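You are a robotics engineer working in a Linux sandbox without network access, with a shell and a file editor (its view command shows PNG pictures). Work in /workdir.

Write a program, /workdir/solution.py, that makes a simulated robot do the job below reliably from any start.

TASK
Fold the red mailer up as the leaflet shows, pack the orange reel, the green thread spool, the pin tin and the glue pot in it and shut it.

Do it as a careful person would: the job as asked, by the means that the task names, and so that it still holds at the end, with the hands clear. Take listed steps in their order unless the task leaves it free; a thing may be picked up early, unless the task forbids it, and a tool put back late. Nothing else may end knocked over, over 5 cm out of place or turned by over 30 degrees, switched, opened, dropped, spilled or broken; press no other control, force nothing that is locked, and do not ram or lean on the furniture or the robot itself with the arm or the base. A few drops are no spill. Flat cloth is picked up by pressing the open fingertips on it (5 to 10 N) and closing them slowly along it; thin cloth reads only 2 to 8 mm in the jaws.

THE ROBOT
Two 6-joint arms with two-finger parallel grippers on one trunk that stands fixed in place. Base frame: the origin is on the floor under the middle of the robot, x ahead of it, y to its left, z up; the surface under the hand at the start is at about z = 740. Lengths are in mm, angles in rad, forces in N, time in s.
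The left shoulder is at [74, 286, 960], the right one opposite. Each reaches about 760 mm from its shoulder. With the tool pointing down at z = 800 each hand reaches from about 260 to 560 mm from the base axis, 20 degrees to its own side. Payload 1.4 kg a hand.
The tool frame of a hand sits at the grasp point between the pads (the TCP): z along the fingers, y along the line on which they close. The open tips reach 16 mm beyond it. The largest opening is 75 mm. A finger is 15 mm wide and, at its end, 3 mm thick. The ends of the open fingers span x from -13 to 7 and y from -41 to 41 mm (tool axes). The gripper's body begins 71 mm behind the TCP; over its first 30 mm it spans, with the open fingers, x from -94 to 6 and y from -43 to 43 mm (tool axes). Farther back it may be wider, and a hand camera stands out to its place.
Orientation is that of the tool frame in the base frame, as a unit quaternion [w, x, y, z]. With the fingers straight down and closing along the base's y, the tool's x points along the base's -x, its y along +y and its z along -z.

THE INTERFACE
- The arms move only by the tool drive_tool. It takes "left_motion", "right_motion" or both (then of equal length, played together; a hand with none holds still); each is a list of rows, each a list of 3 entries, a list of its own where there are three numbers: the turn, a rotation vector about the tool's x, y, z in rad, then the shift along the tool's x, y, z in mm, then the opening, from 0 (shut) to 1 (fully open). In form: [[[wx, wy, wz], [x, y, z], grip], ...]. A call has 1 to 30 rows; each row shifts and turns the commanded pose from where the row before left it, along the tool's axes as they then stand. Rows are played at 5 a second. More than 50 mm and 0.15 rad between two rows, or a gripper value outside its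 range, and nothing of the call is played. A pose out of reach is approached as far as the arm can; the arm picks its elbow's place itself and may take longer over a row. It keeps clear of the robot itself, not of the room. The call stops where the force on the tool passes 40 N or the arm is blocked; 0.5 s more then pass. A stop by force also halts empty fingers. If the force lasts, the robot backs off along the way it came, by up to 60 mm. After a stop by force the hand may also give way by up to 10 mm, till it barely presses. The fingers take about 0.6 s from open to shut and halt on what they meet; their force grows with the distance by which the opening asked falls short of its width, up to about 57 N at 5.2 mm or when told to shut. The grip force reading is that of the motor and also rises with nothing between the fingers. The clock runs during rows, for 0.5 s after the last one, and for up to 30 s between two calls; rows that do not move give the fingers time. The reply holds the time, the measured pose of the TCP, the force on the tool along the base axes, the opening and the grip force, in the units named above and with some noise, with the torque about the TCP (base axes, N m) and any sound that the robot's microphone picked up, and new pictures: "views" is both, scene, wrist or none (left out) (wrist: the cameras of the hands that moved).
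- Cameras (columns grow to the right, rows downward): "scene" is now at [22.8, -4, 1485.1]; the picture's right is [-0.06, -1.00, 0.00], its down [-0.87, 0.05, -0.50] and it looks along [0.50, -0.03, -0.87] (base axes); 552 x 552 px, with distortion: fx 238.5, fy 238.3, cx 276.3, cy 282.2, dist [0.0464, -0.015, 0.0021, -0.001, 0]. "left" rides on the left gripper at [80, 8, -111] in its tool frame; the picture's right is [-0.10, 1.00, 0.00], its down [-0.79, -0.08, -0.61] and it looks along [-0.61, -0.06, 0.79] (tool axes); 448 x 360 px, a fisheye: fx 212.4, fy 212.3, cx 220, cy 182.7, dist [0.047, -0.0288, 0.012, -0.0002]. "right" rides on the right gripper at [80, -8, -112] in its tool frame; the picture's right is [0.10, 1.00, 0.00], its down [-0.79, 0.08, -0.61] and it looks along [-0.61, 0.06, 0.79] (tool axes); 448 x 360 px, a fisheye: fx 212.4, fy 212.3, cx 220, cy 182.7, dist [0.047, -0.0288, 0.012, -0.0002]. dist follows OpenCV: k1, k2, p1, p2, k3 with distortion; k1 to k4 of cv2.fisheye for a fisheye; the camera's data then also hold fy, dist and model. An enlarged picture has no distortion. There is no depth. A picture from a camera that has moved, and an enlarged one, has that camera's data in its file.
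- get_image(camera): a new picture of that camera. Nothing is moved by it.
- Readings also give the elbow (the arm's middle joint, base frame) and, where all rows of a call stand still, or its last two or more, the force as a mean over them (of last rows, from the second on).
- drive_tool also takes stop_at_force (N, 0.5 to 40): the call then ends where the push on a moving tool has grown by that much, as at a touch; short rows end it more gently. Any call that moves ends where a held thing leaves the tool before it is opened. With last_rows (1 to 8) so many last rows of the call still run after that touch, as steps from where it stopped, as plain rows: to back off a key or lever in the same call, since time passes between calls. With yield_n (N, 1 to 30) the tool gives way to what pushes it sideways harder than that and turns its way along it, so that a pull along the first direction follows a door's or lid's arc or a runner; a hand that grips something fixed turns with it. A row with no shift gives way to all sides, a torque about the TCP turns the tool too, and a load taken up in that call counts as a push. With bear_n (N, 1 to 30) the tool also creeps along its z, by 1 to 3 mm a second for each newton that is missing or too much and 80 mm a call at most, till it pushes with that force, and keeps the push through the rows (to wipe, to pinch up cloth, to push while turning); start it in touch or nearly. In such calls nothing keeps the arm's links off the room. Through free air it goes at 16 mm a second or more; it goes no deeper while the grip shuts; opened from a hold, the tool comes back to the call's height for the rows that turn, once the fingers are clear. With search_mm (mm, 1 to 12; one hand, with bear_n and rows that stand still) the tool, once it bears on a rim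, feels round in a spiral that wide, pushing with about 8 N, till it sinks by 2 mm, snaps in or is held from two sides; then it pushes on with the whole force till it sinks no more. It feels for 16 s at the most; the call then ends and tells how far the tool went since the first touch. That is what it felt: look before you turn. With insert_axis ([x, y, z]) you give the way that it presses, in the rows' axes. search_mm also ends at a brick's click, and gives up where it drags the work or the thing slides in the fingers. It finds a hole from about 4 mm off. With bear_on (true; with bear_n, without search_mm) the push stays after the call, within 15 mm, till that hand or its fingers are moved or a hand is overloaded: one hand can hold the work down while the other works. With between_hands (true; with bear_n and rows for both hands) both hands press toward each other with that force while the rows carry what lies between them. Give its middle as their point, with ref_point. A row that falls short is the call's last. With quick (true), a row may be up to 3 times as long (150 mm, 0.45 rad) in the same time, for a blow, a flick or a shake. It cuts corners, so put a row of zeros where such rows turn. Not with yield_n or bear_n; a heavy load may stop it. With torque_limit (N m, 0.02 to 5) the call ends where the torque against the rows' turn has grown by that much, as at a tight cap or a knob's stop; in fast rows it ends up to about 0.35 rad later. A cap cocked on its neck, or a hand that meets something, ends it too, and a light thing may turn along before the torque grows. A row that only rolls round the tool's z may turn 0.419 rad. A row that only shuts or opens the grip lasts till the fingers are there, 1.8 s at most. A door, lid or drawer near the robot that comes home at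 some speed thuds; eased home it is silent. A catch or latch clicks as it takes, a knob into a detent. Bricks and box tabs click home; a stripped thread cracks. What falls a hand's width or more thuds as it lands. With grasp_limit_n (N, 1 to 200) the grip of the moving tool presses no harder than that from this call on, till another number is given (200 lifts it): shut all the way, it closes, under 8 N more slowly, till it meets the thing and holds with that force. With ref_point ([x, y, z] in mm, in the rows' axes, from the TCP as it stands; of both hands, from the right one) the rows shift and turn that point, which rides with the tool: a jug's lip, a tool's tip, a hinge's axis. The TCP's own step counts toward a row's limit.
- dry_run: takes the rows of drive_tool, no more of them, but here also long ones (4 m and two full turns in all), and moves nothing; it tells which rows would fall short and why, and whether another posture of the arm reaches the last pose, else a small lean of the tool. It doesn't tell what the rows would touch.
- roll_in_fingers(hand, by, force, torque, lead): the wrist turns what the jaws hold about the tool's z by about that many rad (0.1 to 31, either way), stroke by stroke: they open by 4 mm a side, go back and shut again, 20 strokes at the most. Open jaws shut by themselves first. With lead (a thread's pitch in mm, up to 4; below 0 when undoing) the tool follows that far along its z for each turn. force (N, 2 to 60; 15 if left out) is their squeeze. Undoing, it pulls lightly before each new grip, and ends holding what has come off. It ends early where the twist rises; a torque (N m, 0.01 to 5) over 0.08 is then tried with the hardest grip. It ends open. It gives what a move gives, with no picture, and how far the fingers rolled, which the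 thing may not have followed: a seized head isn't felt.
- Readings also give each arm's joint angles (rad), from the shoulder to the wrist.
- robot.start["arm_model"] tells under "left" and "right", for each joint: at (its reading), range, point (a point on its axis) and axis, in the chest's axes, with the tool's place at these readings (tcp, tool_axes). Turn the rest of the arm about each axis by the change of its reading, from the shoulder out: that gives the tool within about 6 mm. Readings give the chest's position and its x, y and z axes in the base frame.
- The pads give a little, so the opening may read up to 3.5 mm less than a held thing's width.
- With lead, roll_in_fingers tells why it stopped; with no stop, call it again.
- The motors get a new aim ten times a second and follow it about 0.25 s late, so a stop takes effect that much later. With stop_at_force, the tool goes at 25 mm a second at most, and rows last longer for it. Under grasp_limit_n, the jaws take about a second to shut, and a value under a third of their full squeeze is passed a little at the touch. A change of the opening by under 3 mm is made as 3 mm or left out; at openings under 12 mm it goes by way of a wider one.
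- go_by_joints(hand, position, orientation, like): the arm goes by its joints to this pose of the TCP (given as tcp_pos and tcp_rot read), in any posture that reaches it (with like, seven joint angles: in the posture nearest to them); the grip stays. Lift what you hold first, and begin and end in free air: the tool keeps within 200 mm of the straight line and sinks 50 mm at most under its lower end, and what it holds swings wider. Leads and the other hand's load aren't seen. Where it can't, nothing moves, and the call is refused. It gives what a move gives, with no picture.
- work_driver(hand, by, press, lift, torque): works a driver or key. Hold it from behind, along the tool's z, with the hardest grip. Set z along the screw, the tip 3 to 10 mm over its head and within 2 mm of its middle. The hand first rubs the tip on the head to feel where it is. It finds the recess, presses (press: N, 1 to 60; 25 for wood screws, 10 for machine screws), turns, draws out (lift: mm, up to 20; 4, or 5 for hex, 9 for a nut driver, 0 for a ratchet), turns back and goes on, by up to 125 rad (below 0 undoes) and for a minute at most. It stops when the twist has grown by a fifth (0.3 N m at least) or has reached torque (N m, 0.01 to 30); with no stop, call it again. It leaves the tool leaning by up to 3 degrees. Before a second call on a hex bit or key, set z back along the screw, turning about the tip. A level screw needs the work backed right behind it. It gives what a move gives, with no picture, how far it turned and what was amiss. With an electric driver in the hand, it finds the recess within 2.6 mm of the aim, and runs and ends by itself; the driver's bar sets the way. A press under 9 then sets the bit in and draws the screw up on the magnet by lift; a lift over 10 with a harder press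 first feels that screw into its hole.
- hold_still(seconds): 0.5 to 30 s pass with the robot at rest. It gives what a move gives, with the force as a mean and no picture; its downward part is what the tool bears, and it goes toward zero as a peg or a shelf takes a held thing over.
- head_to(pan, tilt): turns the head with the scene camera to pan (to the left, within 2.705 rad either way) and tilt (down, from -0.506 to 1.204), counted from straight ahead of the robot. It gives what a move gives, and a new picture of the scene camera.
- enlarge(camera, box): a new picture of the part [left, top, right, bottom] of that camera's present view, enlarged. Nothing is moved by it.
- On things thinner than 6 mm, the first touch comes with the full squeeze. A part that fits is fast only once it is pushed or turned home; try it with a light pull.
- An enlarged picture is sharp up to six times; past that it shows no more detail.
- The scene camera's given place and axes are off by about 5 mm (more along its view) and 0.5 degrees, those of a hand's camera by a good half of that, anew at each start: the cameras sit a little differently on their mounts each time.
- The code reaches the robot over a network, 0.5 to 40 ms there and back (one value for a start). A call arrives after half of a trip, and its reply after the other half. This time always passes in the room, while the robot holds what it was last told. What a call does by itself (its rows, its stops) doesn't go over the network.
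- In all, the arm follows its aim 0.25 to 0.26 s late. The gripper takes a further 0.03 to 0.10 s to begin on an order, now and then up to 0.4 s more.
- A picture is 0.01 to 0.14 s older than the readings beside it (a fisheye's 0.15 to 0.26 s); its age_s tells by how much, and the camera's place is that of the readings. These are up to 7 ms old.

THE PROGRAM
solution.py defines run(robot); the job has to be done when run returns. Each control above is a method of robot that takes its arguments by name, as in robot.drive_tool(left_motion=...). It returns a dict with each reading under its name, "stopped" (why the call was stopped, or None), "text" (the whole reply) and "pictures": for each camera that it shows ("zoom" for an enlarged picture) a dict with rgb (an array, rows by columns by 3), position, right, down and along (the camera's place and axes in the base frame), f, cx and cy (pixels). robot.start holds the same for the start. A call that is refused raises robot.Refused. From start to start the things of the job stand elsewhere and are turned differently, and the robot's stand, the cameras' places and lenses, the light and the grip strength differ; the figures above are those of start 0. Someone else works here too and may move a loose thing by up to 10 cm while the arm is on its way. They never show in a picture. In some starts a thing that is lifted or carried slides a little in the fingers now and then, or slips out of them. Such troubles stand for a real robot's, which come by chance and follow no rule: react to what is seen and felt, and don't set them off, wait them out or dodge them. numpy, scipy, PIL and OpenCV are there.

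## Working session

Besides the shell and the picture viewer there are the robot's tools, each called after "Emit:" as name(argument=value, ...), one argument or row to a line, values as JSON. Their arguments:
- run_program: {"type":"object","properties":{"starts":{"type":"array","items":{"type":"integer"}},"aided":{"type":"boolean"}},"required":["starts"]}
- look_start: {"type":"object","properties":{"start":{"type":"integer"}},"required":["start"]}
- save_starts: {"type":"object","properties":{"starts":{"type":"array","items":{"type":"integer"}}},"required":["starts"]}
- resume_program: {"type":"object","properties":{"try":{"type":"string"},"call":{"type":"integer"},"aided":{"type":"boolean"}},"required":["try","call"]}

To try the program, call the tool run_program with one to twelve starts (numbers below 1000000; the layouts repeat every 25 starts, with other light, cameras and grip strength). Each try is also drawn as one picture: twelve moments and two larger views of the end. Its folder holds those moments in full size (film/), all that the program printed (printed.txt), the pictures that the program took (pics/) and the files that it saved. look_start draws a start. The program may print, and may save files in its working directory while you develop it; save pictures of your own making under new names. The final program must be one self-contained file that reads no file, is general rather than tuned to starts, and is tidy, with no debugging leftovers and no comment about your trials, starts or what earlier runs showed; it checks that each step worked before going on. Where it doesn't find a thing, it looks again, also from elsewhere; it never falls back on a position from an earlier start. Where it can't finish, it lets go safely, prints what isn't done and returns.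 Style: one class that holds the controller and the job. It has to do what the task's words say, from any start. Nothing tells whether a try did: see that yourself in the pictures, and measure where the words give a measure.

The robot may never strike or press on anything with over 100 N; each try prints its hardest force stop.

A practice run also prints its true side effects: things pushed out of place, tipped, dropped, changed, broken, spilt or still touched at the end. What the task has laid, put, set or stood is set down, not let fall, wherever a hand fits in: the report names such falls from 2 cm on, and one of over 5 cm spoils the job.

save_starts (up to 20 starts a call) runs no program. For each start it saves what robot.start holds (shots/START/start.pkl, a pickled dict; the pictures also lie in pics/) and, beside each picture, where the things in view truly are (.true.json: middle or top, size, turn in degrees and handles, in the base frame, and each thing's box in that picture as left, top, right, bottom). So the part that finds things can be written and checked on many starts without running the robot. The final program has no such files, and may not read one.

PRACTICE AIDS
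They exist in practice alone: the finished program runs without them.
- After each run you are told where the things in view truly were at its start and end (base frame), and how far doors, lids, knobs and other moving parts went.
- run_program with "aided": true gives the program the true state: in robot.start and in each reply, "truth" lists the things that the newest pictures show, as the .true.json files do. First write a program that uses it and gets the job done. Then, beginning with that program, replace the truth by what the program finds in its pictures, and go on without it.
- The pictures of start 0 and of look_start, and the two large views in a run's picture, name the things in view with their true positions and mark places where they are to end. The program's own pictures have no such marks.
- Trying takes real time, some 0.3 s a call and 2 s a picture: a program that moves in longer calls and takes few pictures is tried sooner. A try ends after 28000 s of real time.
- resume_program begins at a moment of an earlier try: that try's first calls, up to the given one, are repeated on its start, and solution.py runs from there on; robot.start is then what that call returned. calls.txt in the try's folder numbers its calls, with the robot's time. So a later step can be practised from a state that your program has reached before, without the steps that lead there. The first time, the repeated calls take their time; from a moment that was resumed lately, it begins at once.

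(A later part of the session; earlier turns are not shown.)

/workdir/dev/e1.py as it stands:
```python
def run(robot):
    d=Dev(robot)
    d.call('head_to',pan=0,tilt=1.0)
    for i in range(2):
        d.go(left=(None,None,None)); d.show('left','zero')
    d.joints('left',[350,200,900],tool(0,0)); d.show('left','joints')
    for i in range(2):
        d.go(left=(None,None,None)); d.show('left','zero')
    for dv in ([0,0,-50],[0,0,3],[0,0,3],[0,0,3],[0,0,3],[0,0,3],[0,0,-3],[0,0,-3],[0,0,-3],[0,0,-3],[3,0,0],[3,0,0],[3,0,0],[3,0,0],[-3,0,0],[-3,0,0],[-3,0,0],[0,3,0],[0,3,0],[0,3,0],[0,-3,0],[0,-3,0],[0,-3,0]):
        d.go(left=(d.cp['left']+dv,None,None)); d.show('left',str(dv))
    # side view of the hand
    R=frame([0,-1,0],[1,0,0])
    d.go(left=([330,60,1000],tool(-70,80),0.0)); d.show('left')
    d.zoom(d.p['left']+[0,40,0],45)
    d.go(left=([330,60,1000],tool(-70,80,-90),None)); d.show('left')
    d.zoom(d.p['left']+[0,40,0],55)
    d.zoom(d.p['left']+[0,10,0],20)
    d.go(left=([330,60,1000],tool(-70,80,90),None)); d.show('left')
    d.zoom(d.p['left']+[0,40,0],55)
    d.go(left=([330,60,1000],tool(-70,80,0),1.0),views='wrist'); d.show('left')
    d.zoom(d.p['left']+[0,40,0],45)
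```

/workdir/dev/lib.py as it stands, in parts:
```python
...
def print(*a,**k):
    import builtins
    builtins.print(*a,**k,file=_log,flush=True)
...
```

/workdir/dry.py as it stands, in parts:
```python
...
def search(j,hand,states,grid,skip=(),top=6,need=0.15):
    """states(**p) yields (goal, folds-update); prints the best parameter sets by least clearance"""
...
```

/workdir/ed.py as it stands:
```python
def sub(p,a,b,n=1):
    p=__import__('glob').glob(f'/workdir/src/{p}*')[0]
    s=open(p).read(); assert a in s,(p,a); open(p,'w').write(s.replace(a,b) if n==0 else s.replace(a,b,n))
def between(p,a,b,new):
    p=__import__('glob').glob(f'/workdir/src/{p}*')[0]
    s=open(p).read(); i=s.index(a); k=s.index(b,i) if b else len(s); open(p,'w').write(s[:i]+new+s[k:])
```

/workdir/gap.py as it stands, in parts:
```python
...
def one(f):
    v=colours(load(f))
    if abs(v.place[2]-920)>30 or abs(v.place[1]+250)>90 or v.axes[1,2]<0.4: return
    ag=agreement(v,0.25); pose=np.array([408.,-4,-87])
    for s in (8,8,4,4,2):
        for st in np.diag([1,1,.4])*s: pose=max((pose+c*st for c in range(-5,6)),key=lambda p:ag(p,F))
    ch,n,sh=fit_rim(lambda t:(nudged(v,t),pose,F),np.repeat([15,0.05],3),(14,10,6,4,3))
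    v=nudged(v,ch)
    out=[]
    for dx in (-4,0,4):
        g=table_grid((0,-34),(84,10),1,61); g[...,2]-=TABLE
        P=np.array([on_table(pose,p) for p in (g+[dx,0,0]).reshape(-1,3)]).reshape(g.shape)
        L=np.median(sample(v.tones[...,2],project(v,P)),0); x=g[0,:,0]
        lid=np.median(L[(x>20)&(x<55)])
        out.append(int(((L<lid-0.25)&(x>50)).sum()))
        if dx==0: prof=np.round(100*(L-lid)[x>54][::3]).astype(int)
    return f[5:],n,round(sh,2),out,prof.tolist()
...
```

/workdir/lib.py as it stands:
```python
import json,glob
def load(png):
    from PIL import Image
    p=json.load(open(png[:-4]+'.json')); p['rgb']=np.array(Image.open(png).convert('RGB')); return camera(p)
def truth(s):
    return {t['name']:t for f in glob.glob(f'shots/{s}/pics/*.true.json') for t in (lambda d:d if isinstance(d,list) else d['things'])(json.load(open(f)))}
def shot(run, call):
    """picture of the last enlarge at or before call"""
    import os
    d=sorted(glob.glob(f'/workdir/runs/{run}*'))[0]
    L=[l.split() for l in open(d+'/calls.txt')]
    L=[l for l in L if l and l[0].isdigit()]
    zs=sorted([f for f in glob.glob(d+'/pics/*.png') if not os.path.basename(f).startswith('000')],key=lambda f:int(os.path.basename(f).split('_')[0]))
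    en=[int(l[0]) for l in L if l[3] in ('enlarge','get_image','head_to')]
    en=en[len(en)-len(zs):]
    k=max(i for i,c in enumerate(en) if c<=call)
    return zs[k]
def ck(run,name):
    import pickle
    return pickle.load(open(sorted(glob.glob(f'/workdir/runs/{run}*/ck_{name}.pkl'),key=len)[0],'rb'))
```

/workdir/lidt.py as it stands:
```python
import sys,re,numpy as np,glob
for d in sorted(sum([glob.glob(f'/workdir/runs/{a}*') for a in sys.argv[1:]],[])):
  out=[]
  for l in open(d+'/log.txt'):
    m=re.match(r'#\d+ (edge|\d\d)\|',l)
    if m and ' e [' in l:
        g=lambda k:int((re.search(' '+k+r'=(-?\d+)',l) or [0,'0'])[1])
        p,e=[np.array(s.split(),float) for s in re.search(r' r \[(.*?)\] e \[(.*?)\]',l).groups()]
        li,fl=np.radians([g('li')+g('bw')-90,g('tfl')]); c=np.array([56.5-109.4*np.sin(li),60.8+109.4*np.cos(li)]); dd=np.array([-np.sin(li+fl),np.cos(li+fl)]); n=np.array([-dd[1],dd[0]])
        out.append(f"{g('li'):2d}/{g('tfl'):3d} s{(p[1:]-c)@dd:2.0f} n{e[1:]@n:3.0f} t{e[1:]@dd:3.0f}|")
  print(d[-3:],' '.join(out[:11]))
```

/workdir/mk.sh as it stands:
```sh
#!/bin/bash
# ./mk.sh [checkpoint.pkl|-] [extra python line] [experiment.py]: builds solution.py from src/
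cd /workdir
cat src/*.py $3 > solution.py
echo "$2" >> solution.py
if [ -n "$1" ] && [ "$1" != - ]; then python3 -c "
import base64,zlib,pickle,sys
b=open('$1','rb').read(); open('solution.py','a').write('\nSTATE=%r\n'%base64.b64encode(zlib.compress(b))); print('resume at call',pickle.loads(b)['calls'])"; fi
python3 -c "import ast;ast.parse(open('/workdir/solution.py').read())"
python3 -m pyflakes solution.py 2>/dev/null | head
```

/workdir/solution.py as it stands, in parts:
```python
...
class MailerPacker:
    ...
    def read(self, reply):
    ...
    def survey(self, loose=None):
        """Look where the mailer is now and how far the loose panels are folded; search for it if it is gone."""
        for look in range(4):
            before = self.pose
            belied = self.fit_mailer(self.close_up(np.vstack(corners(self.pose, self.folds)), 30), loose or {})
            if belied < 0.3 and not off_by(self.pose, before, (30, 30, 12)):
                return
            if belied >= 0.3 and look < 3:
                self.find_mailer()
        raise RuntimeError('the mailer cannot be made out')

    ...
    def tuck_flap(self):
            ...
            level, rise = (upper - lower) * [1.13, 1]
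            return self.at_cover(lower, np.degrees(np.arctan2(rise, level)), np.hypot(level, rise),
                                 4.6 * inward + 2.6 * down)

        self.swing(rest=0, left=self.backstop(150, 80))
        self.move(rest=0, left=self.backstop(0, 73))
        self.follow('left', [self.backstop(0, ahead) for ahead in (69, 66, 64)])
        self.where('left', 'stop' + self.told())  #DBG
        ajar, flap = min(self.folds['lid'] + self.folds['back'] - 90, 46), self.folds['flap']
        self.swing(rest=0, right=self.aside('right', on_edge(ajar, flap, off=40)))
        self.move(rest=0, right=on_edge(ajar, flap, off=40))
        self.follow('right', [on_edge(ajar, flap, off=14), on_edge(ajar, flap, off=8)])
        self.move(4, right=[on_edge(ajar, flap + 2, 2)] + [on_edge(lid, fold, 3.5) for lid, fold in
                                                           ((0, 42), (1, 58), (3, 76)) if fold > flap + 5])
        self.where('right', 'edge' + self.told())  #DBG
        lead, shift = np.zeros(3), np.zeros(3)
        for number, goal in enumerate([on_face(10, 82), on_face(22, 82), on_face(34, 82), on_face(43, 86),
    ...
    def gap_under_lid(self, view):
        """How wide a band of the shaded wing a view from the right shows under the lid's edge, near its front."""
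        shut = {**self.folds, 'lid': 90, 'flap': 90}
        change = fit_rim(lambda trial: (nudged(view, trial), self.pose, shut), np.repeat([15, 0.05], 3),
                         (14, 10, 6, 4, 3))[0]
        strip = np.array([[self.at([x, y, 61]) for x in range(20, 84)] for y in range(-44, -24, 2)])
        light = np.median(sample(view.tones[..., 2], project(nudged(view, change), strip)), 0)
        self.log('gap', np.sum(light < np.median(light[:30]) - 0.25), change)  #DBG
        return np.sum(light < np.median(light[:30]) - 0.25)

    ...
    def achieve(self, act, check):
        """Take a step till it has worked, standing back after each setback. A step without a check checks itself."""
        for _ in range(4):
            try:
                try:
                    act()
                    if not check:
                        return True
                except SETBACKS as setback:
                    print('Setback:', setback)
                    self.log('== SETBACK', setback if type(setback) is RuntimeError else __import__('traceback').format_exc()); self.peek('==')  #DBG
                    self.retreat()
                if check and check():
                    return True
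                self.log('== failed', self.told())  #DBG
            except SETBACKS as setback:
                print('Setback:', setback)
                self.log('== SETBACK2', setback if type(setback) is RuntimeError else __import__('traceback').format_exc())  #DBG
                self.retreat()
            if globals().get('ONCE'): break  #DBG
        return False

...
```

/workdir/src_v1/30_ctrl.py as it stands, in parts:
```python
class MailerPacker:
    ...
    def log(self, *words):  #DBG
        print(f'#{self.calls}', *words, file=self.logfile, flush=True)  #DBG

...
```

```bash
cd /workdir; cut -c1-300 runs/105*/log.txt | grep -v "^#[0-9]* [0-9][0-9]|"; python3 - <<'E'
import glob,os
from PIL import Image
fs=sum((sorted(glob.glob(f'runs/{r}*/pics/*_right.png'),key=lambda f:int(os.path.basename(f).split('_')[0]))[1:] for r in ('104','105')),[])
print(fs)
W=Image.new('RGB',(448*max(len(fs),1),360))
for i,f in enumerate(fs): W.paste(Image.open(f).convert('RGB').point(lambda v:255*(v/255)**0.7),(448*i,0))
W.save('pics/m1.png')
E
```

```text
#660 survey [407.4  -0.1 -89.4] {'back': 86} 0 0 0.109 | true [406.0, 0.0] -90.0 t0 
#661 survey [407.3  -0.1 -89.4] {'lid': -6, 'flap': 46} 0 0 0.109 | true [406.0, 0.0] -90.0 t0 
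#661 before [('red mailer', [406.0, 0.0, 741.0], -90.0), ('orange reel', [435.0, -44.0, 751.0], 101.0), ('red mailer inside', None, -90.0), ('green thread spool', [388.0, 21.0, 756.0], 123.0), ('pin tin', [375.0, -41.0, 751.0], -97.0), ('glue pot', [436.0, 45.0, 756.0], -139.0)]
#666 stop| true [406.0, 0.0] -90.0 t0 bw=89 leiw=89 leliw=91 lewt=90 leow=90 rliw=91 riw=92 rwt=88 frw=90 l [-0.6 65.1 40. ] e [-0.4  1.1  0. ] F [ 1.5 10.4 -4.3] w 0.0
#671 edge| true [406.0, 0.0] -90.0 t0 bw=90 tfl=66 li=10 leiw=89 leliw=91 lewt=90 leow=90 rliw=91 riw=92 rwt=88 r [  0.6  14.4 185.7] e [0.6 1.9 1.5] F [0.1 1.  6.8] w 62.1
#682  | true [430.0, -1.0] -81.0 t0 bw=91 tfl=68 frw=91 li=84 leliw=91 leiw=89 lewt=90 rliw=91 leow=90 rwt=88
#683 | true [416.0, 0.0] -81.0 t0 tfl=43 bw=91 frw=91 li=85 leliw=91 leiw=89 lewt=90 leow=90 rliw=91 riw=92 r [ -5.8 -36.1  74.6] e [  6.2 -10.6 -16.5] F [ 0.5  0.4 -3.8] w 64.1 dq [ -4  25  13 -28  23 -12]
#684 | true [416.0, 0.0] -81.0 t0 tfl=46 bw=91 frw=91 li=84 leliw=91 leiw=89 lewt=90 leow=90 rliw=91 riw=92 r [ -5.9 -35.6  74.6] e [ 6.1 -7.7 -9.2] F [0.9 0.2 4.5] w 64.1 dq [ -5 -23 -14  51 -30  -3]
#689 survey [413.7  -6.  -75.6] {'lid': 90} 0 0 0.054 | true [414.0, -5.0] -76.0 t0 
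#690 survey [413.9  -5.7 -75.8] {'lid': 90} 0 0 0.052 | true [414.0, -5.0] -76.0 t0 
#693 survey [410.2 -10.8 -73.8] {'lid': 56, 'flap': 36} 0 0 0.076 | true [414.0, -5.0] -76.0 t0 
#693 == failed | true [414.0, -5.0] -76.0 t0 
#698 stop| true [414.0, -5.0] -76.0 t0 bw=91 li=51 leiw=89 leliw=91 lewt=90 leow=90 riw=92 rliw=91 frw=91 rwt=88 l [-0.  64.  39.5] e [-1.1  1.  -0.1] F [ 2.2  7.6 -3.8] w 0.0
#704 edge| true [415.0, -5.0] -76.0 t0 bw=91 tfl=39 li=57 leiw=89 leliw=91 lewt=90 leow=90 rliw=91 riw=92 frw=91 r [ -1.2 -58.5 121.9] e [-1.2  2.5  1.3] F [-0.9 -2.4  4.3] w 62.1
#715  | true [413.0, -6.0] -76.0 t0 bw=91 li=87 tfl=34 frw=91 leliw=91 leiw=89 lewt=90 leow=90 rwt=88 rliw=91
#716 | true [408.0, -4.0] -78.0 t5 bw=91 li=87 tfl=32 frw=91 lewt=90 leliw=91 leiw=89 rwt=88 rliw=91 lefre=90 r [-26.6 -14.5 108.3] e [-14.6  11.1  17.1] F [-1.9  1.3  0.8] w 63.8 dq [  11    1  -16 -127   39   -8]
#717 | true [408.0, -4.0] -78.0 t1 bw=91 li=87 tfl=32 frw=91 lewt=90 leliw=91 leiw=89 rwt=88 leow=90 rliw=91 r [-25.5 -11.5 110.1] e [-13.5  16.3  26.2] F [-1.3  1.4  7.7] w 63.8 dq [  0 -40 -33 -71   2 -28]
#722 survey [396.2 -19.5 -71.2] {'lid': 60} 0 0 0.053 | true [400.0, -17.0] -72.0 t0 
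#722 !! margin ['right'] -0.03
#725 survey [397.6 -22.2 -69.3] {'lid': 59, 'flap': 33} 0 0 0.072 | true [400.0, -17.0] -72.0 t0 
#725 == failed | true [400.0, -17.0] -72.0 t0 
#730 stop| true [399.0, -17.0] -72.0 t0 bw=91 li=53 leiw=89 leliw=91 lewt=90 leow=90 rliw=91 riw=92 rwt=88 frw=91 l [-0.1 66.8 40.2] e [-1.9  3.4 -0.2] F [ 2.8  7.  -3.4] w 0.0
#730 !! margin ['right'] -0.06
#736 edge| true [398.0, -18.0] -72.0 t0 bw=91 tfl=36 li=56 leliw=91 leiw=89 lewt=90 leow=90 rliw=91 riw=92 rwt=88 r [ -2.2 -56.7 123.7] e [-2.2  4.3  3.1] F [-1.6 -2.1  4. ] w 62.1
#747  | true [393.0, -19.0] -72.0 t0 bw=91 li=87 tfl=34 frw=91 leliw=91 leiw=89 lewt=90 rwt=88 rliw=91 leow=90
#748 | true [390.0, -20.0] -72.0 t5 bw=91 li=87 tfl=32 frw=91 lewt=90 leliw=91 leiw=89 rwt=88 leow=90 rliw=91 r [-25.1 -13.2 108.9] e [-13.1  12.3  17.8] F [-2.   1.1  1.6] w 63.5 dq [  12   -2  -14 -132   35   -6]
#749 | true [390.0, -20.0] -72.0 t1 bw=91 li=87 tfl=32 frw=91 leliw=91 lewt=90 leiw=89 leow=90 rwt=88 rliw=91 r [-24.4 -10.1 109.7] e [-12.4  17.7  25.8] F [-1.2  1.5  7.3] w 63.5 dq [  1 -36 -37 -66   1 -28]
#750 !! margin ['right', 'left'] -0.12
#754 survey [378.6 -32.1 -66.7] {'lid': 59} 0 0 0.047 | true [383.0, -29.0] -67.0 t0 rwt=88 rliw=91
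#754 !! margin ['right'] -0.2
#755 !! astray r [178.2 102.7  66.1] e [ 18.2  57.7 -28.9] F [-3.3 -5.3  0.7] w 75.1 dq [  -1  -15   15 -109   17   13]
#757 !! margin ['right'] -0.07
#758 survey [387.  -33.1 -64.8] {'lid': 56, 'flap': 51} 0 0 0.038 | true [383.0, -29.0] -67.0 t0 rwt=88 rliw=91
#758 == failed | true [383.0, -29.0] -67.0 t0 rwt=88 rliw=91
#763 stop| true [381.0, -30.0] -67.0 t0 bw=91 li=54 leiw=89 leliw=91 lewt=90 leow=90 rliw=91 riw=92 frw=91 rwt=88 l [-1.1 65.5 40.2] e [-1.7  2.9  0.7] F [ 3.5  5.1 -4.8] w 0.0
#763 !! margin ['right'] -0.26
#765 !! margin ['right'] -0.12
#769 edge| true [379.0, -31.0] -67.0 t0 bw=91 tfl=36 li=56 leiw=89 leliw=91 lewt=90 leow=90 rliw=91 riw=92 rwt=88 r [ -0.4 -57.2 123.5] e [-0.4  3.8  2.9] F [-0.8 -2.2  4.4] w 62.1
#780  | true [374.0, -33.0] -67.0 t0 bw=91 li=87 tfl=33 frw=91 leliw=91 leiw=89 rwt=88 lewt=90 rliw=91 leow=90 riw=92
#781 | true [373.0, -33.0] -67.0 t5 bw=91 li=87 tfl=32 frw=91 lewt=90 leliw=91 leiw=89 rwt=88 rliw=91 lefre=90 leow=90 r [-23.1 -13.4 108.4] e [-11.1  12.1  17.3] F [-3.2  0.9  0.3] w 63.5 dq [   7   -7   -4 -144   21  -13]
#782 | true [373.0, -33.0] -67.0 t0 bw=91 li=87 tfl=32 frw=91 lewt=90 leliw=91 leiw=89 rwt=88 rliw=91 leow=90 lefre=90 r [-22.7  -9.7 110.3] e [-10.7  18.2  26.4] F [0.  2.4 7. ] w 63.5 dq [ -3 -39 -28 -79 -14 -27]
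#783 !! margin ['right', 'left'] -0.35
#787 survey [357.8 -46.2 -59.9] {'lid': 59} 0 0 0.036 | true [362.0, -43.0] -60.0 t0 rliw=91 rwt=88 row=90
#787 == SETBACK2 the work is out of reach
['runs/105_start316/pics/786_right.png', 'runs/105_start316/pics/820_right.png']
```

View /workdir/pics/m1.png

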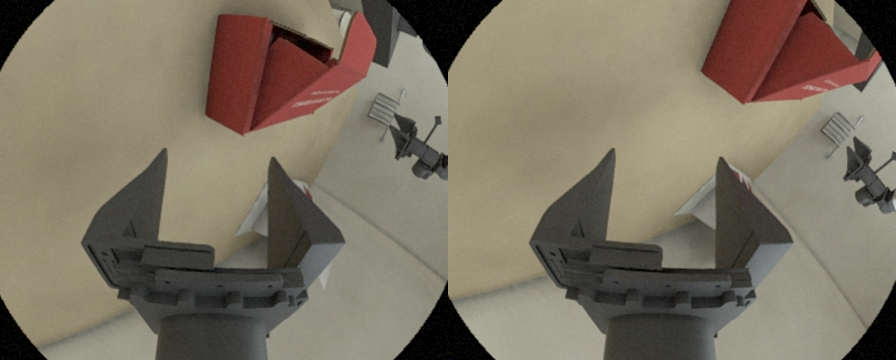

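```bash
cd /workdir && cat > tk.py <<'E'
import sys,re,glob
for d in sys.argv[1:]:
  for l in open(glob.glob(f'/workdir/runs/{d}*/log.txt')[0]):
    if re.match(r'#\d+ (edge|stop|\d\d|)\|',l) and ' e [' in l:
        g=lambda k:(re.search(' '+k+r'=(-?\d+)',l) or [0,'0'])[1]
        print(l.split('|')[0], re.search(r'true (\[.*?\] \S+)',l)[1],'li',g('li'),'fl',g('tfl'),re.search(r' [rl] \[.*? w \S+',l)[0])
    elif 'survey' in l and 'lid' in l: print(l.split('|')[0])
E
python3 tk.py 105 | head -48; python3 lidt.py 092 097 098 104 105; grep -h "survey.*'lid': -\?[0-9], 'flap'" runs/09[278]*/log.txt runs/10[45]*/log.txt | cut -c1-100 | tail -28
```

```text
#661 survey [407.3  -0.1 -89.4] {'lid': -6, 'flap': 46} 0 0 0.109 
#666 stop [406.0, 0.0] -90.0 li 0 fl 0  l [-0.6 65.1 40. ] e [-0.4  1.1  0. ] F [ 1.5 10.4 -4.3] w 0.0
#671 edge [406.0, 0.0] -90.0 li 10 fl 66  r [  0.6  14.4 185.7] e [0.6 1.9 1.5] F [0.1 1.  6.8] w 62.1
#672 62 [406.0, 0.0] -90.0 li 13 fl 70  r [  0.1   4.8 173.9] e [0.1 4.4 3.2] F [1.7 1.6 0.9] w 62.1
#673 62 [406.0, 0.0] -90.0 li 27 fl 67  r [  0.4 -19.3 159.6] e [0.5 3.7 4.5] F [ 0.7 -0.7  1.3] w 62.1
#674 62 [408.0, 1.0] -90.0 li 44 fl 62  r [  0.1 -42.1 136.4] e [ 0.4 -0.3  1. ] F [ 5.2 -3.8  2.8] w 62.3
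#675 62 [408.0, 1.0] -90.0 li 56 fl 56  r [ -0.9 -54.7 116.1] e [-0.6 -4.2 -2.1] F [ 4.6 -6.9  1.8] w 62.3
#676 56 [412.0, 2.0] -90.0 li 62 fl 59  r [  0.3 -55.7 103.8] e [  0.2 -13.6  -7.9] F [  5.5 -10.3   4. ] w 56.5
#677 47 [419.0, 4.0] -91.0 li 64 fl 69  r [ -2.6 -45.6  97.3] e [ -2.7 -21.9 -13.2] F [  5.6 -13.    2.8] w 46.7
#678 43 [422.0, 3.0] -89.0 li 70 fl 70  r [ -0.4 -44.8  87.1] e [ -1.8 -26.8 -16. ] F [  4.5 -12.2   3.1] w 42.9
#679 43 [424.0, -6.0] -80.0 li 79 fl 64  r [ 18.9 -44.4  69.3] e [ 17.3 -24.7 -25.3] F [-4.2 -1.8  0.4] w 42.9
#680 43 [425.0, -5.0] -80.0 li 84 fl 64  r [ 16.7 -42.7  59.4] e [ 24.5 -22.2 -24.7] F [ 1.2 -5.3  5.7] w 42.9
#681 44 [430.0, -1.0] -81.0 li 84 fl 68  r [ 11.8 -38.4  56.4] e [ 23.6 -15.4 -15.1] F [ 2.1 -8.1  9.7] w 42.9
#683  [416.0, 0.0] -81.0 li 85 fl 43  r [ -5.8 -36.1  74.6] e [  6.2 -10.6 -16.5] F [ 0.5  0.4 -3.8] w 64.1
#684  [416.0, 0.0] -81.0 li 84 fl 46  r [ -5.9 -35.6  74.6] e [ 6.1 -7.7 -9.2] F [0.9 0.2 4.5] w 64.1
#689 survey [413.7  -6.  -75.6] {'lid': 90} 0 0 0.054 
#690 survey [413.9  -5.7 -75.8] {'lid': 90} 0 0 0.052 
#693 survey [410.2 -10.8 -73.8] {'lid': 56, 'flap': 36} 0 0 0.076 
#698 stop [414.0, -5.0] -76.0 li 51 fl 0  l [-0.  64.  39.5] e [-1.1  1.  -0.1] F [ 2.2  7.6 -3.8] w 0.0
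#704 edge [415.0, -5.0] -76.0 li 57 fl 39  r [ -1.2 -58.5 121.9] e [-1.2  2.5  1.3] F [-0.9 -2.4  4.3] w 62.1
#705 62 [414.0, -5.0] -76.0 li 62 fl 39  r [  0.3 -57.4 111.9] e [ 0.3 -3.8 -4.8] F [ 2.7 -7.3  1. ] w 62.1
#706 62 [414.0, -5.0] -76.0 li 62 fl 39  r [  1.1 -54.2 112.7] e [ 1.  -4.2 -6.1] F [ 3.6 -6.9  0.2] w 62.1
#707 62 [414.0, -5.0] -76.0 li 62 fl 39  r [  0.6 -53.5 113.4] e [ 1.1 -4.3 -6.5] F [ 3.8 -7.   0.5] w 62.1
#708 62 [414.0, -5.0] -76.0 li 62 fl 39  r [  0.4 -50.6 113.2] e [ 1.3 -3.4 -5.2] F [ 2.8 -6.5  1.3] w 62.1
#709 56 [414.0, -5.0] -76.0 li 66 fl 38  r [ -0.7 -43.4 109.1] e [ 0.4 -1.7 -3.4] F [-0.  -2.6  3. ] w 55.7
#710 47 [415.0, -4.0] -76.0 li 67 fl 37  r [ -1.9 -32.  105.7] e [-1.1  3.3 -1.5] F [-0.5 -1.4  3.3] w 46.7
#711 43 [414.0, -5.0] -76.0 li 71 fl 37  r [  3.5 -34.3  96.3] e [ 3.2  6.5 -1. ] F [-2.3  4.7  0.1] w 43.8
#712 43 [413.0, -6.0] -76.0 li 80 fl 37  r [  6.4 -44.8  81.1] e [ 7.9  3.5 -3.4] F [-2.6  4.9 -0.8] w 43.8
#713 43 [413.0, -6.0] -76.0 li 82 fl 37  r [  4.5 -44.   78. ] e [9.2 7.3 3.3] F [0.7 1.1 4.8] w 43.8
#714 44 [413.0, -6.0] -76.0 li 87 fl 34  r [  1.9 -44.9  68.6] e [ 8.8 11.6  9.4] F [2.3 0.4 6.3] w 43.5
#716  [408.0, -4.0] -78.0 li 87 fl 32  r [-26.6 -14.5 108.3] e [-14.6  11.1  17.1] F [-1.9  1.3  0.8] w 63.8
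#717  [408.0, -4.0] -78.0 li 87 fl 32  r [-25.5 -11.5 110.1] e [-13.5  16.3  26.2] F [-1.3  1.4  7.7] w 63.8
#722 survey [396.2 -19.5 -71.2] {'lid': 60} 0 0 0.053 
#725 survey [397.6 -22.2 -69.3] {'lid': 59, 'flap': 33} 0 0 0.072 
#730 stop [399.0, -17.0] -72.0 li 53 fl 0  l [-0.1 66.8 40.2] e [-1.9  3.4 -0.2] F [ 2.8  7.  -3.4] w 0.0
#736 edge [398.0, -18.0] -72.0 li 56 fl 36  r [ -2.2 -56.7 123.7] e [-2.2  4.3  3.1] F [-1.6 -2.1  4. ] w 62.1
#737 62 [398.0, -18.0] -72.0 li 62 fl 36  r [  0.8 -56.6 111.2] e [ 0.8 -3.1 -5.6] F [ 1.9 -6.9  0.9] w 62.1
#738 62 [397.0, -18.0] -72.0 li 62 fl 36  r [  0.4 -53.2 113.8] e [ 0.4 -3.1 -5. ] F [ 1.1 -6.8 -0.4] w 62.1
#739 62 [397.0, -18.0] -72.0 li 61 fl 36  r [  1.1 -52.6 113.7] e [ 1.3 -3.  -5.7] F [ 1.9 -6.8  0.4] w 62.1
#740 62 [397.0, -18.0] -72.0 li 62 fl 36  r [  0.7 -50.5 114. ] e [ 1.5 -2.6 -3.7] F [ 1.3 -5.4  1.2] w 62.1
#741 56 [396.0, -18.0] -71.0 li 66 fl 36  r [  0.2 -44.4 108.3] e [ 1.3 -2.1 -3.1] F [-1.2 -2.   3.4] w 56.0
#742 47 [395.0, -18.0] -72.0 li 66 fl 36  r [ -3.  -33.  105.4] e [-1.7  2.6 -1. ] F [-0.3 -1.5  3.6] w 47.0
#743 43 [395.0, -18.0] -72.0 li 70 fl 36  r [  1.2 -35.6  97.7] e [1.  5.3 0.9] F [1.1 0.9 3.4] w 44.1
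#744 43 [394.0, -19.0] -72.0 li 79 fl 36  r [  4.9 -42.7  83. ] e [ 5.3  4.9 -0.3] F [-2.1  4.8 -0.7] w 44.1
#745 43 [393.0, -19.0] -72.0 li 82 fl 36  r [  3.5 -44.7  76.7] e [6.4 7.  4.2] F [1.7 1.1 5.5] w 44.1
#746 44 [393.0, -19.0] -72.0 li 87 fl 34  r [  1.8 -44.2  69.2] e [ 6.4 12.2 11.6] F [ 1.7 -0.9  8. ] w 44.1
#748  [390.0, -20.0] -72.0 li 87 fl 32  r [-25.1 -13.2 108.9] e [-13.1  12.3  17.8] F [-2.   1.1  1.6] w 63.5
#749  [390.0, -20.0] -72.0 li 87 fl 32  r [-24.4 -10.1 109.7] e [-12.4  17.7  25.8] F [-1.2  1.5  7.3] w 63.5
208  3/ 61 s43 n-14 t  2|  8/ 89 s42 n  2 t  1| 18/ 91 s42 n  2 t  1| 29/ 88 s40 n  0 t -3| 39/ 89 s40 n  0 t -4| 41/100 s40 n -1 t -3| 40/115 s41 n  0 t -4| 46/118 s40 n  3 t -7| 57/114 s39 n  2 t -3| 64/111 s37 n  2 t -2| 70/110 s37 n  3 t -2|
214  5/ 47 s47 n-18 t 11|  8/ 84 s42 n -2 t  1| 17/ 88 s43 n -1 t -0| 28/ 88 s42 n -2 t -4| 37/ 92 s41 n -1 t -7| 40/ 99 s43 n -2 t -5| 41/113 s39 n  0 t -7| 50/114 s37 n  2 t -6| 61/107 s36 n -1 t  0| 66/105 s37 n -3 t  3| 72/105 s36 n -2 t  3|
217  3/ 66 s42 n-12 t  1|  8/ 88 s41 n  0 t  1| 17/ 91 s42 n  0 t -2| 29/ 87 s41 n -2 t -4| 38/ 92 s39 n -1 t -8| 41/102 s39 n -1 t -7| 39/115 s42 n -1 t -8| 48/118 s38 n  3 t -9| 60/114 s36 n  2 t -3| 66/112 s35 n  1 t -2| 71/110 s36 n  2 t -3|
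218  3/ 67 s44 n-10 t  1|  8/ 87 s41 n -1 t  0| 18/ 88 s40 n -1 t -2| 30/ 88 s40 n -2 t -4| 40/ 88 s39 n -3 t -4| 44/ 96 s37 n -3 t -2| 43/112 s36 n -2 t -4| 48/118 s37 n  4 t -8| 58/114 s37 n  3 t -3| 64/111 s36 n  3 t -4| 71/109 s35 n  5 t -4|
219  2/ 66 s44 n-11 t -0|  8/ 89 s39 n  2 t -1| 18/ 89 s41 n  2 t -1| 28/ 86 s40 n -1 t -7| 40/ 88 s39 n  1 t -5| 42/ 96 s40 n -1 t -3| 42/112 s38 n  0 t -4| 47/117 s38 n  4 t -8| 58/113 s37 n  4 t -3| 66/108 s36 n  3 t -0| 71/107 s37 n  4 t -1|
220  4/ 68 s39 n -6 t  0|  8/ 83 s40 n -1 t -1| 17/ 84 s38 n -4 t -4| 31/ 84 s38 n -2 t -5| 40/ 89 s38 n -2 t -6| 44/100 s37 n -0 t -4| 39/115 s42 n -0 t -6| 46/119 s40 n  5 t -9| 57/117 s38 n  4 t -5| 63/115 s38 n  4 t -4| 69/111 s40 n  5 t -4|
221  4/ 81 s41 n  3 t  2|  9/ 87 s40 n  1 t  1| 18/ 88 s41 n  1 t -1| 29/ 85 s40 n -2 t -4| 39/ 88 s39 n -2 t -7| 42/ 97 s40 n -3 t -4| 40/114 s40 n -1 t -7| 47/118 s38 n  3 t-10| 59/113 s37 n  2 t -5| 65/110 s35 n  1 t -4| 72/107 s35 n  1 t -4|
222  2/ 78 s42 n -1 t -0|  8/ 89 s42 n  1 t  1| 18/ 91 s41 n  2 t -0| 29/ 91 s40 n  0 t -4| 39/ 92 s40 n  1 t -4| 42/103 s40 n -0 t -1| 38/118 s42 n  1 t -5| 44/120 s40 n  4 t-11| 54/119 s41 n  5 t -7| 63/118 s38 n  6 t -5| 71/114 s36 n  7 t -4|
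223  2/ 67 s46 n-10 t  2|  8/ 88 s43 n  1 t  2| 14/ 92 s45 n -0 t -2| 26/ 90 s43 n -3 t -6| 37/ 93 s42 n -1 t -6| 40/100 s42 n -2 t -6| 40/115 s39 n  0 t -9| 48/118 s37 n  5 t-10| 60/112 s37 n  3 t -3| 66/110 s35 n  3 t -2| 71/109 s36 n  4 t -3|
225  3/ 69 s40 n-10 t -0|  8/ 87 s40 n -1 t -0| 19/ 89 s40 n  1 t -0| 30/ 87 s38 n -1 t -5| 39/ 90 s37 n -1 t -8| 43/101 s39 n  1 t -3| 42/113 s38 n  0 t -5| 48/118 s37 n  5 t -7| 59/113 s36 n  4 t -3| 60/116 s36 n  7 t-10| 60/118 s43 n 14 t-18|
226  0/ 82 s45 n  3 t -1|  7/ 91 s43 n  3 t  1| 14/ 94 s44 n  2 t -1| 25/ 93 s42 n  0 t -7| 37/ 96 s41 n  3 t -6| 42/100 s41 n  3 t -2| 42/111 s40 n  1 t -1| 48/115 s38 n  2 t -3| 58/113 s38 n  2 t  1| 63/112 s39 n  1 t  2| 69/110 s38 n  3 t  0|
227  4/ 61 s42 n-13 t  3|  8/ 82 s41 n -2 t -0| 18/ 87 s41 n -2 t -2| 31/ 88 s39 n -2 t -4| 42/ 88 s37 n -2 t -3| 43/ 99 s37 n -4 t -3| 40/114 s41 n -3 t -5| 47/119 s38 n  1 t -8| 58/117 s37 n  2 t -4| 64/115 s36 n  2 t -4| 71/112 s36 n  3 t -4|
228  4/ 78 s44 n  3 t  4| 10/ 88 s43 n  3 t  7| 16/ 89 s44 n  1 t  3| 27/ 88 s43 n -2 t -1| 36/ 92 s42 n -3 t -4| 40/ 98 s42 n -2 t -3| 40/110 s40 n -2 t -5| 51/110 s35 n -1 t -4| 61/104 s35 n -5 t  1| 66/104 s36 n -5 t  3| 71/104 s36 n -4 t  1|
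229  4/ 70 s41 n -6 t  2|  9/ 86 s42 n  0 t  3| 18/ 89 s41 n -0 t  1| 30/ 90 s39 n -1 t -0| 40/ 90 s40 n -0 t -1| 42/101 s39 n -2 t -1| 40/116 s40 n -1 t -3| 46/118 s39 n  1 t -7| 57/118 s38 n  2 t -3| 64/115 s36 n  1 t -2| 70/110 s39 n  1 t -1|
231  5/ 46 s45 n-21 t  9|  8/ 85 s39 n -0 t -1| 18/ 87 s41 n  0 t -2| 29/ 85 s41 n -2 t -4| 39/ 88 s41 n -1 t -5| 42/ 99 s39 n -1 t -4| 39/115 s41 n  0 t -7| 46/118 s40 n  4 t -9| 57/114 s41 n  2 t -3| 63/111 s39 n  1 t -3| 70/110 s38 n  2 t -2|
232  3/ 59 s43 n-16 t  2|  7/ 85 s41 n -1 t -2| 17/ 90 s42 n  0 t -2| 28/ 90 s42 n -1 t -5| 38/ 94 s39 n  0 t -7| 42/ 98 s39 n -1 t -4| 41/113 s38 n  1 t -7| 47/116 s37 n  3 t-10| 60/110 s36 n  1 t -2| 65/109 s37 n  1 t -1| 71/108 s36 n  3 t -2|
233  0/ 74 s45 n -6 t -3|  8/ 93 s40 n  4 t -0| 18/ 94 s39 n  6 t -1| 30/ 88 s39 n  4 t -2| 40/ 90 s37 n  4 t -4| 43/100 s38 n  3 t -0| 40/114 s40 n  3 t -2| 48/118 s38 n  6 t -3| 59/114 s36 n  4 t  1| 64/112 s37 n  3 t  2| 70/109 s38 n  4 t  3|
235  5/ 82 s39 n  5 t  1|  9/ 87 s39 n  1 t  1| 17/ 91 s39 n  1 t -3| 30/ 87 s38 n  0 t -4| 41/ 86 s36 n -1 t -5| 46/ 92 s35 n -1 t  1| 45/106 s33 n -0 t -1| 51/109 s33 n -1 t -2| 60/109 s33 n -1 t  0| 64/108 s36 n  1 t  0| 70/106 s36 n  3 t -1|
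236  4/ 54 s46 n-17 t  6|  8/ 84 s42 n -1 t  1| 18/ 87 s42 n -1 t -0| 28/ 87 s43 n -3 t -4| 37/ 90 s42 n -2 t -7| 40/100 s42 n -2 t -5| 40/114 s40 n -0 t -8| 48/118 s39 n  4 t -7| 59/113 s38 n  2 t -2| 64/110 s38 n  2 t -2| 70/108 s37 n  3 t -2|
237  2/ 86 s44 n  6 t  1|  7/ 94 s44 n  5 t  2| 15/ 94 s44 n  4 t -1| 23/ 93 s50 n  2 t -4| 31/ 96 s54 n  2 t -6| 29/103 s55 n -3 t-12| 25/114 s45 n -2 t-33| 29/115 s37 n  1 t-55| 41/114 s39 n  3 t-41| 71/105 s34 n  5 t -1| 73/106 s38 n  5 t -0|
238  4/ 63 s40 n-13 t  1|  8/ 88 s40 n  1 t -0| 19/ 88 s40 n  2 t -0| 30/ 86 s39 n  0 t -3| 39/ 89 s39 n -0 t -5| 42/102 s37 n  0 t -5| 38/116 s42 n  1 t -8| 46/119 s42 n  4 t -7| 60/116 s37 n  3 t -0| 64/114 s37 n  3 t -1| 69/112 s39 n  5 t -1|
239  3/ 67 s42 n -9 t  1|  8/ 87 s41 n  0 t  1| 17/ 89 s43 n  0 t -1| 28/ 89 s42 n -0 t -4| 39/ 90 s39 n -0 t -6| 43/ 99 s39 n -0 t -2| 41/113 s40 n  1 t -4| 49/116 s36 n  3 t -6| 59/111 s35 n  0 t -3| 66/110 s34 n  0 t -1| 72/107 s36 n  0 t  1|
240  4/ 78 s41 n  2 t  3|  9/ 86 s42 n  1 t  4| 18/ 88 s42 n -0 t  1| 29/ 87 s41 n -3 t -2| 39/ 92 s40 n -2 t -3| 40/104 s40 n -3 t -4| 38/118 s43 n -1 t -6| 47/120 s39 n  1 t -8| 58/118 s38 n  1 t -3| 64/116 s36 n  0 t -3| 70/114 s37 n  2 t -3|
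243  4/ 62 s46 n-13 t  5|  9/ 86 s42 n  0 t  3| 17/ 90 s41 n -1 t  0| 29/ 89 s40 n -2 t -1| 38/ 92 s40 n -2 t -4| 43/ 97 s38 n -3 t -2| 42/113 s38 n -2 t -3| 48/115 s37 n  1 t -7| 58/110 s37 n  0 t -4| 65/106 s36 n -1 t -2| 72/103 s35 n  0 t -1|
237  6/ 78 s34 n  7 t  0| 10/ 81 s33 n -1 t -2| 20/ 82 s34 n -2 t -4| 34/ 84 s32 n -1 t -4| 46/ 81 s29 n -1 t -1| 50/ 92 s30 n -2 t  6| 42/116 s40 n -1 t  4| 45/120 s39 n  1 t -3| 52/124 s40 n  7 t -5| 57/119 s43 n  7 t -7| 68/113 s40 n  8 t -5|
316  8/ 70 s30 n -1 t -1| 10/ 76 s31 n -4 t -4| 21/ 77 s31 n -6 t -6| 40/ 79 s28 n  1 t  0| 50/ 75 s28 n -0 t  3| 55/ 78 s25 n -3 t 11| 53/105 s24 n -9 t 10| 50/122 s35 n -5 t  5| 56/123 s38 n -1 t  4| 59/122 s40 n  2 t  1| 66/119 s39 n  6 t -2|
316 10/ 66 s27 n -2 t -1| 13/ 70 s26 n -4 t -4| 27/ 67 s24 n -4 t -4| 44/ 62 s21 n -1 t -0| 56/ 56 s20 n  0 t  5| 62/ 59 s16 n -1 t 16| 64/ 69 s 9 n -6 t 25| 70/ 70 s 6 n-11 t 29| 79/ 64 s 4 n -5 t 35| 84/ 64 s 4 n -6 t 33| 84/ 68 s 6 n -7 t 20|
#707 survey [407.1  -6.3 -91.4] {'lid': 0, 'flap': 16} 0 0 0.099 | true [406.0, -5.0] -91.0 t0 
#576 survey [407.9  -0.8 -90.4] {('wing', 1): 95, 'lid': -1, 'flap': 20} 0 0 0.024 | true [408.0, 0.
#609 survey [407.7  -1.6 -90.4] {('wing', -1): 96, 'lid': -2, 'flap': 23} 0 0 0.024 | true [407.0, 0
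#731 survey [410.9  -3.8 -91.2] {'lid': -1, 'flap': 22} 0 0 0.11 | true [411.0, -2.0] -91.0 t0 
#547 survey [401.4  -0.2 -90.1] {('wing', 1): 97, 'lid': 0, 'flap': 27} 0 0 0.029 | true [400.0, 0.0
#580 survey [401.8  -0.9 -90.1] {('wing', -1): 96, 'lid': -1, 'flap': 30} 0 0 0.027 | true [401.0, -
#702 survey [400.3  -1.4 -89.7] {'lid': -4, 'flap': 39} 0 0 0.117 | true [399.0, -2.0] -90.0 t0 
#589 survey [410.3  -1.1 -90.4] {('wing', 1): 105, 'lid': 0, 'flap': 19} 0 0 0.023 | true [408.0, -2
#622 survey [410.3  -1.6 -90.4] {('wing', -1): 96, 'lid': -1, 'flap': 21} 0 0 0.024 | true [408.0, -
#744 survey [409.5  -2.2 -90. ] {'lid': -2, 'flap': 23} 0 0 0.102 | true [408.0, -3.0] -90.0 t0 
#544 survey [407.5  -0.8 -89.8] {('wing', 1): 98, 'lid': -2, 'flap': 35} 0 0 0.03 | true [408.0, -1.
#577 survey [407.4  -1.1 -89.8] {('wing', -1): 94, 'lid': -4, 'flap': 48} 0 0 0.029 | true [407.0, -
#711 survey [418.    4.9 -89.1] {'lid': -4, 'flap': 50} 0 0 0.117 | true [418.0, 5.0] -90.0 t0 
#536 survey [406.8  -7.8 -91.1] {('wing', 1): 94, 'lid': -1, 'flap': 18} 0 0 0.026 | true [405.0, -8
#569 survey [406.6  -8.6 -91.2] {('wing', -1): 95, 'lid': -1, 'flap': 18} 0 0 0.026 | true [405.0, -
#736 survey [422.9   1.4 -90.9] {'lid': -1, 'flap': 20} 0 0 0.105 | true [421.0, 1.0] -91.0 t0 
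#698 survey [408.9  -2.7 -90.4] {('wing', 1): 97, 'lid': -1, 'flap': 20} 0 0 0.021 | true [408.0, -3
#731 survey [409.   -2.9 -90.5] {('wing', -1): 95, 'lid': -1, 'flap': 21} 0 0 0.022 | true [408.0, -
#876 survey [410.8   0.6 -89.5] {'lid': -1, 'flap': 21} 0 0 0.098 | true [410.0, 1.0] -90.0 t0 
#574 survey [405.8   1.8 -89.8] {('wing', 1): 96, 'lid': 0, 'flap': 30} 0 0 0.029 | true [406.0, 1.0
#607 survey [406.5   1.9 -89.8] {('wing', -1): 94, 'lid': -1, 'flap': 33} 0 0 0.027 | true [406.0, 1
#729 survey [407.7   0.5 -90. ] {'lid': -2, 'flap': 34} 0 0 0.113 | true [408.0, 0.0] -90.0 t0 
#558 survey [398.2  -9.4 -90.6] {('wing', 1): 91, 'lid': -1, 'flap': 19} 0 0 0.028 | true [397.0, -9
#591 survey [398.3  -9.9 -90.5] {('wing', -1): 97, 'lid': -1, 'flap': 19} 0 0 0.027 | true [397.0, -
#713 survey [398.5 -10.9 -90.4] {'lid': -2, 'flap': 20} 0 0 0.108 | true [397.0, -10.0] -90.0 t0 
#711 survey [418.    5.  -89.1] {'lid': -4, 'flap': 50} 0 0 0.116 | true [418.0, 5.0] -90.0 t0 
#661 survey [407.3   0.  -89.5] {'lid': -4, 'flap': 42} 0 0 0.108 | true [406.0, 0.0] -90.0 t0 
#661 survey [407.3  -0.1 -89.4] {'lid': -6, 'flap': 46} 0 0 0.109 | true [406.0, 0.0] -90.0 t0 
```

```bash
cd /workdir && python3 - <<'E'
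from ed import *
sub('80',"min(self.folds['lid'] + self.folds['back'] - 90, 46), self.folds['flap']","np.clip(self.folds['lid'] + self.folds['back'] - 90, -2, 46), self.folds['flap']")
sub('80',"np.median(light[:30])","light[:30].max()",0)
E
./mk.sh ck316.pkl "WEAK=1; PATCH=lambda s:[(s.cast_off(h),s.anchor(h,s.parked(h))) for h in HANDS]"; sed -i 's/        for _ in range(4):\n            try:/X/' solution.py; python3 - <<'E'
s=open('/workdir/solution.py').read()
a='''        for _ in range(4):
            try:
                try:
                    act()'''
assert a in s
open('/workdir/solution.py','w').write(s.replace(a,a.replace('range(4)','range(2)')))
E
sed -i 's/lid=np.median(L\[(x>20)&(x<55)\])/lid=L[(x>=20)\&(x<50)].max()/' gap.py; python3 gap.py | awk '{print $4,$5,$6}' | sort | uniq -c
```

```text
resume at call 657
     35 [0, 0, 0]
      1 [11, 15, 19]
      1 [12, 16, 20]
      2 [9, 13, 17]
```

Emit:
resume_program(
  try="102_start316",
  call=657,
  aided=true,
)

```text
start 316: the program ran to its end; ended at 1275 s after 53 calls; force stops 0; side effects: none; picture: runs/106_start316/film.png
truly, at the start (base frame, mm): red mailer middle [407.0, 78.0, 741.0], turned -111.0 degrees; orange reel middle [297.0, 398.0, 748.0], turned 172.0 degrees; red mailer inside top [411.0, 77.0, 743.0], turned -111.0 degrees; green thread spool middle [435.0, 336.0, 753.0], turned 124.0 degrees; pin tin middle [534.0, -257.0, 748.0], turned -82.0 degrees; glue pot middle [448.0, -187.0, 753.0], turned -139.0 degrees; red mailer right front ear middle [287.0, 1.0, 741.0], turned to -0.0 degrees (shut 90.0, open 0.0); red mailer right wall top middle [351.0, -67.0, 741.0], turned to 0.0 degrees (shut 90.0, open 0.0); red mailer right inner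 wall middle [340.0, -97.0, 741.0], turned to 0.0 degrees (shut 90.0, open 0.0); red mailer right outer wall middle [363.0, -37.0, 741.0], turned to -0.0 degrees (shut 90.0, open 0.0); red mailer front wall middle [327.0, 109.0, 741.0], turned to 0.0 degrees (shut 90.0, open 0.0); red mailer right back ear middle [445.0, -59.0, 741.0], turned to 0.0 degrees (shut 90.0, open 0.0); red mailer left front ear middle [369.0, 216.0, 741.0], turned to -0.0 degrees (shut 90.0, open 0.0); red mailer left outer wall middle [451.0, 193.0, 741.0], turned to -0.0 degrees (shut 90.0, open 0.0); red mailer left wall top middle [463.0, 224.0, 741.0], turned to 0.0 degrees (shut 90.0, open 0.0); red mailer back wall middle [487.0, 48.0, 741.0], turned to -0.0 degrees (shut 90.0, open 0.0)
truly, at the end (base frame, mm): red mailer middle [370.0, -8.0, 741.0], turned -82.0 degrees
truly, parts that move: red mailer right front ear turns from 90 (shut) to 0 (open) degrees: -0 at the start, -0 to 89.5 on the way, 89.5 at the end; red mailer right wall top turns from 90 (shut) to 0 (open) degrees: 0 at the start, 0 to 87.7 on the way, 87.7 at the end; red mailer right inner wall turns from 90 (shut) to 0 (open) degrees: 0 at the start, 0 to 91.6 on the way, 91.6 at the end; red mailer right outer wall turns from 90 (shut) to 0 (open) degrees: -0 at the start, -0 to 89.5 on the way, 89.5 at the end; red mailer front wall turns from 90 (shut) to 0 (open) degrees: 0 at the start, 0 to 89.7 on the way, 89.3 at the end; red mailer right back ear turns from 90 (shut) to 0 (open) degrees: 0 at the start, 0 to 0 on the way, 0 at the end; red mailer left front ear turns from 90 (shut) to 0 (open) degrees: -0 at the start, -0 to 89.5 on the way, 89.5 at the end; red mailer left outer wall turns from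 90 (shut) to 0 (open) degrees: -0 at the start, -0 to 89.5 on the way, 89.5 at the end
The mailer is folded, packed and shut.
```

```bash
cd /workdir; python3 lidt.py 106; cut -c1-330 runs/106*/log.txt | grep -v "^#[0-9]* [0-9][0-9]|"; python3 - <<'E'
import glob,os
from PIL import Image
fs=sum((sorted(glob.glob(f'runs/{r}*/pics/*_right.png'),key=lambda f:int(os.path.basename(f).split('_')[0]))[-2:] for r in ('104','106')),[])
print(fs)
W=Image.new('RGB',(448*max(len(fs),1),360))
for i,f in enumerate(fs): W.paste(Image.open(f).convert('RGB').point(lambda v:255*(v/255)**0.7),(448*i,0))
W.save('pics/m1.png')
E
```

```text
316  0/ 64 s51 n-13 t  4|  6/ 88 s45 n -1 t  0| 15/ 93 s47 n  1 t  0| 25/ 92 s47 n -2 t -5| 36/ 94 s45 n -1 t -6| 38/102 s47 n -2 t -4| 37/108 s42 n -7 t-13| 53/116 s35 n  1 t -6| 62/115 s34 n  1 t -2| 66/113 s35 n  1 t -1| 71/111 s37 n  2 t -0|
#660 survey [407.4  -0.1 -89.4] {'back': 86} 0 0 0.11 | true [406.0, 0.0] -90.0 t0 
#661 survey [407.3  -0.1 -89.5] {'lid': -1, 'flap': 36} 0 0 0.109 | true [406.0, 0.0] -90.0 t0 
#661 before [('red mailer', [406.0, 0.0, 741.0], -90.0), ('orange reel', [435.0, -44.0, 751.0], 101.0), ('red mailer inside', None, -90.0), ('green thread spool', [388.0, 21.0, 756.0], 123.0), ('pin tin', [375.0, -41.0, 751.0], -97.0), ('glue pot', [436.0, 45.0, 756.0], -139.0)]
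#666 stop| true [406.0, 0.0] -90.0 t0 bw=89 leliw=91 leiw=89 lewt=90 leow=90 rliw=91 riw=92 rwt=88 frw=90 l [-0.9 64.8 39.8] e [-1.   0.9 -0.8] F [ 2.2  9.8 -4.9] w 0.0
#672 edge| true [406.0, 0.0] -90.0 t0 bw=89 tfl=64 leliw=91 leiw=89 lewt=90 leow=90 rliw=91 riw=92 rwt=88 r [ -2.9  15.1 197.9] e [-2.9  2.7 13.7] F [0.9 0.4 8.2] w 62.1 dq [ -1 -44 -32 -89  -5 -32]
#683  | true [409.0, -5.0] -87.0 t0 tfl=111 bw=91 li=71 frw=90 leliw=91 leiw=89 rliw=91 lewt=90 leow=90 rwt=88
#684 | true [402.0, -5.0] -86.0 t0 tfl=102 bw=91 frw=89 li=72 leliw=91 rliw=91 lewt=90 leiw=89 leow=90 rwt=88 r [-13.4 -29.1  87.6] e [-1.4 -3.5 -3.6] F [-0.4  1.  -2.1] w 64.7
#685 | true [402.0, -5.0] -86.0 t0 tfl=102 bw=91 frw=89 li=72 leliw=91 rliw=91 lewt=90 leiw=89 leow=90 rwt=88 r [-13.3 -27.7  87.2] e [-1.3  0.2  3.4] F [-0.2  1.8  4.2] w 64.7
#690 survey [397.8  -5.7 -85.7] {'lid': 90} 0 0 0.061 | true [402.0, -5.0] -86.0 t0 
#693 survey [398.7  -9.3 -84.3] {'lid': 79, 'flap': 99} 0 0 0.075 | true [402.0, -5.0] -86.0 t0 
#693 gap 40 [-50.8  12.1   9.7  -0.1  -0.2  -0. ]
#693 == failed | true [402.0, -5.0] -86.0 t0 
#699 survey [365.4  -9.8 -81.6] {} 0 0 0.06 | true [370.0, -8.0] -82.0 t0 
#700 survey [369.7  -9.3 -81.9] {} 0 0 0.053 | true [370.0, -8.0] -82.0 t0 
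#700 jogged [('red mailer', [370.0, -8.0, 741.0], -82.0), ('orange reel', [404.0, -50.0, 751.0], 109.0), ('red mailer inside', None, -82.0), ('green thread spool', [355.0, 12.0, 756.0], 130.0), ('pin tin', [347.0, -53.0, 751.0], -89.0), ('glue pot', [396.0, 40.0, 756.0], -133.0)]
#703 | true [370.0, -8.0] -82.0 t0 li=91 tfl=88 frw=89 rliw=91 rwt=88 rfre=90 riw=92 bw=91 row=90 leliw=91 r [  3.4 -33.7  58.2] e [ 3.4 -3.7 -3.8] F [ 1.6 -1.  11.3] w 0.0
#707 survey [370.1  -9.2 -81.6] {'lid': 90} 0 0 0.06 | true [370.0, -8.0] -82.0 t0 
#710 survey [367.1 -12.1 -80.7] {'lid': 90, 'flap': 90} 0 0 0.079 | true [370.0, -8.0] -82.0 t0 
#710 gap 0 [-2.7 -1.3  9.8 -0.  -0.  -0. ]
#710 == shut | true [370.0, -8.0] -82.0 t0 
['runs/104_start316/pics/842_right.png', 'runs/106_start316/pics/753_right.png', 'runs/106_start316/pics/770_right.png']
```

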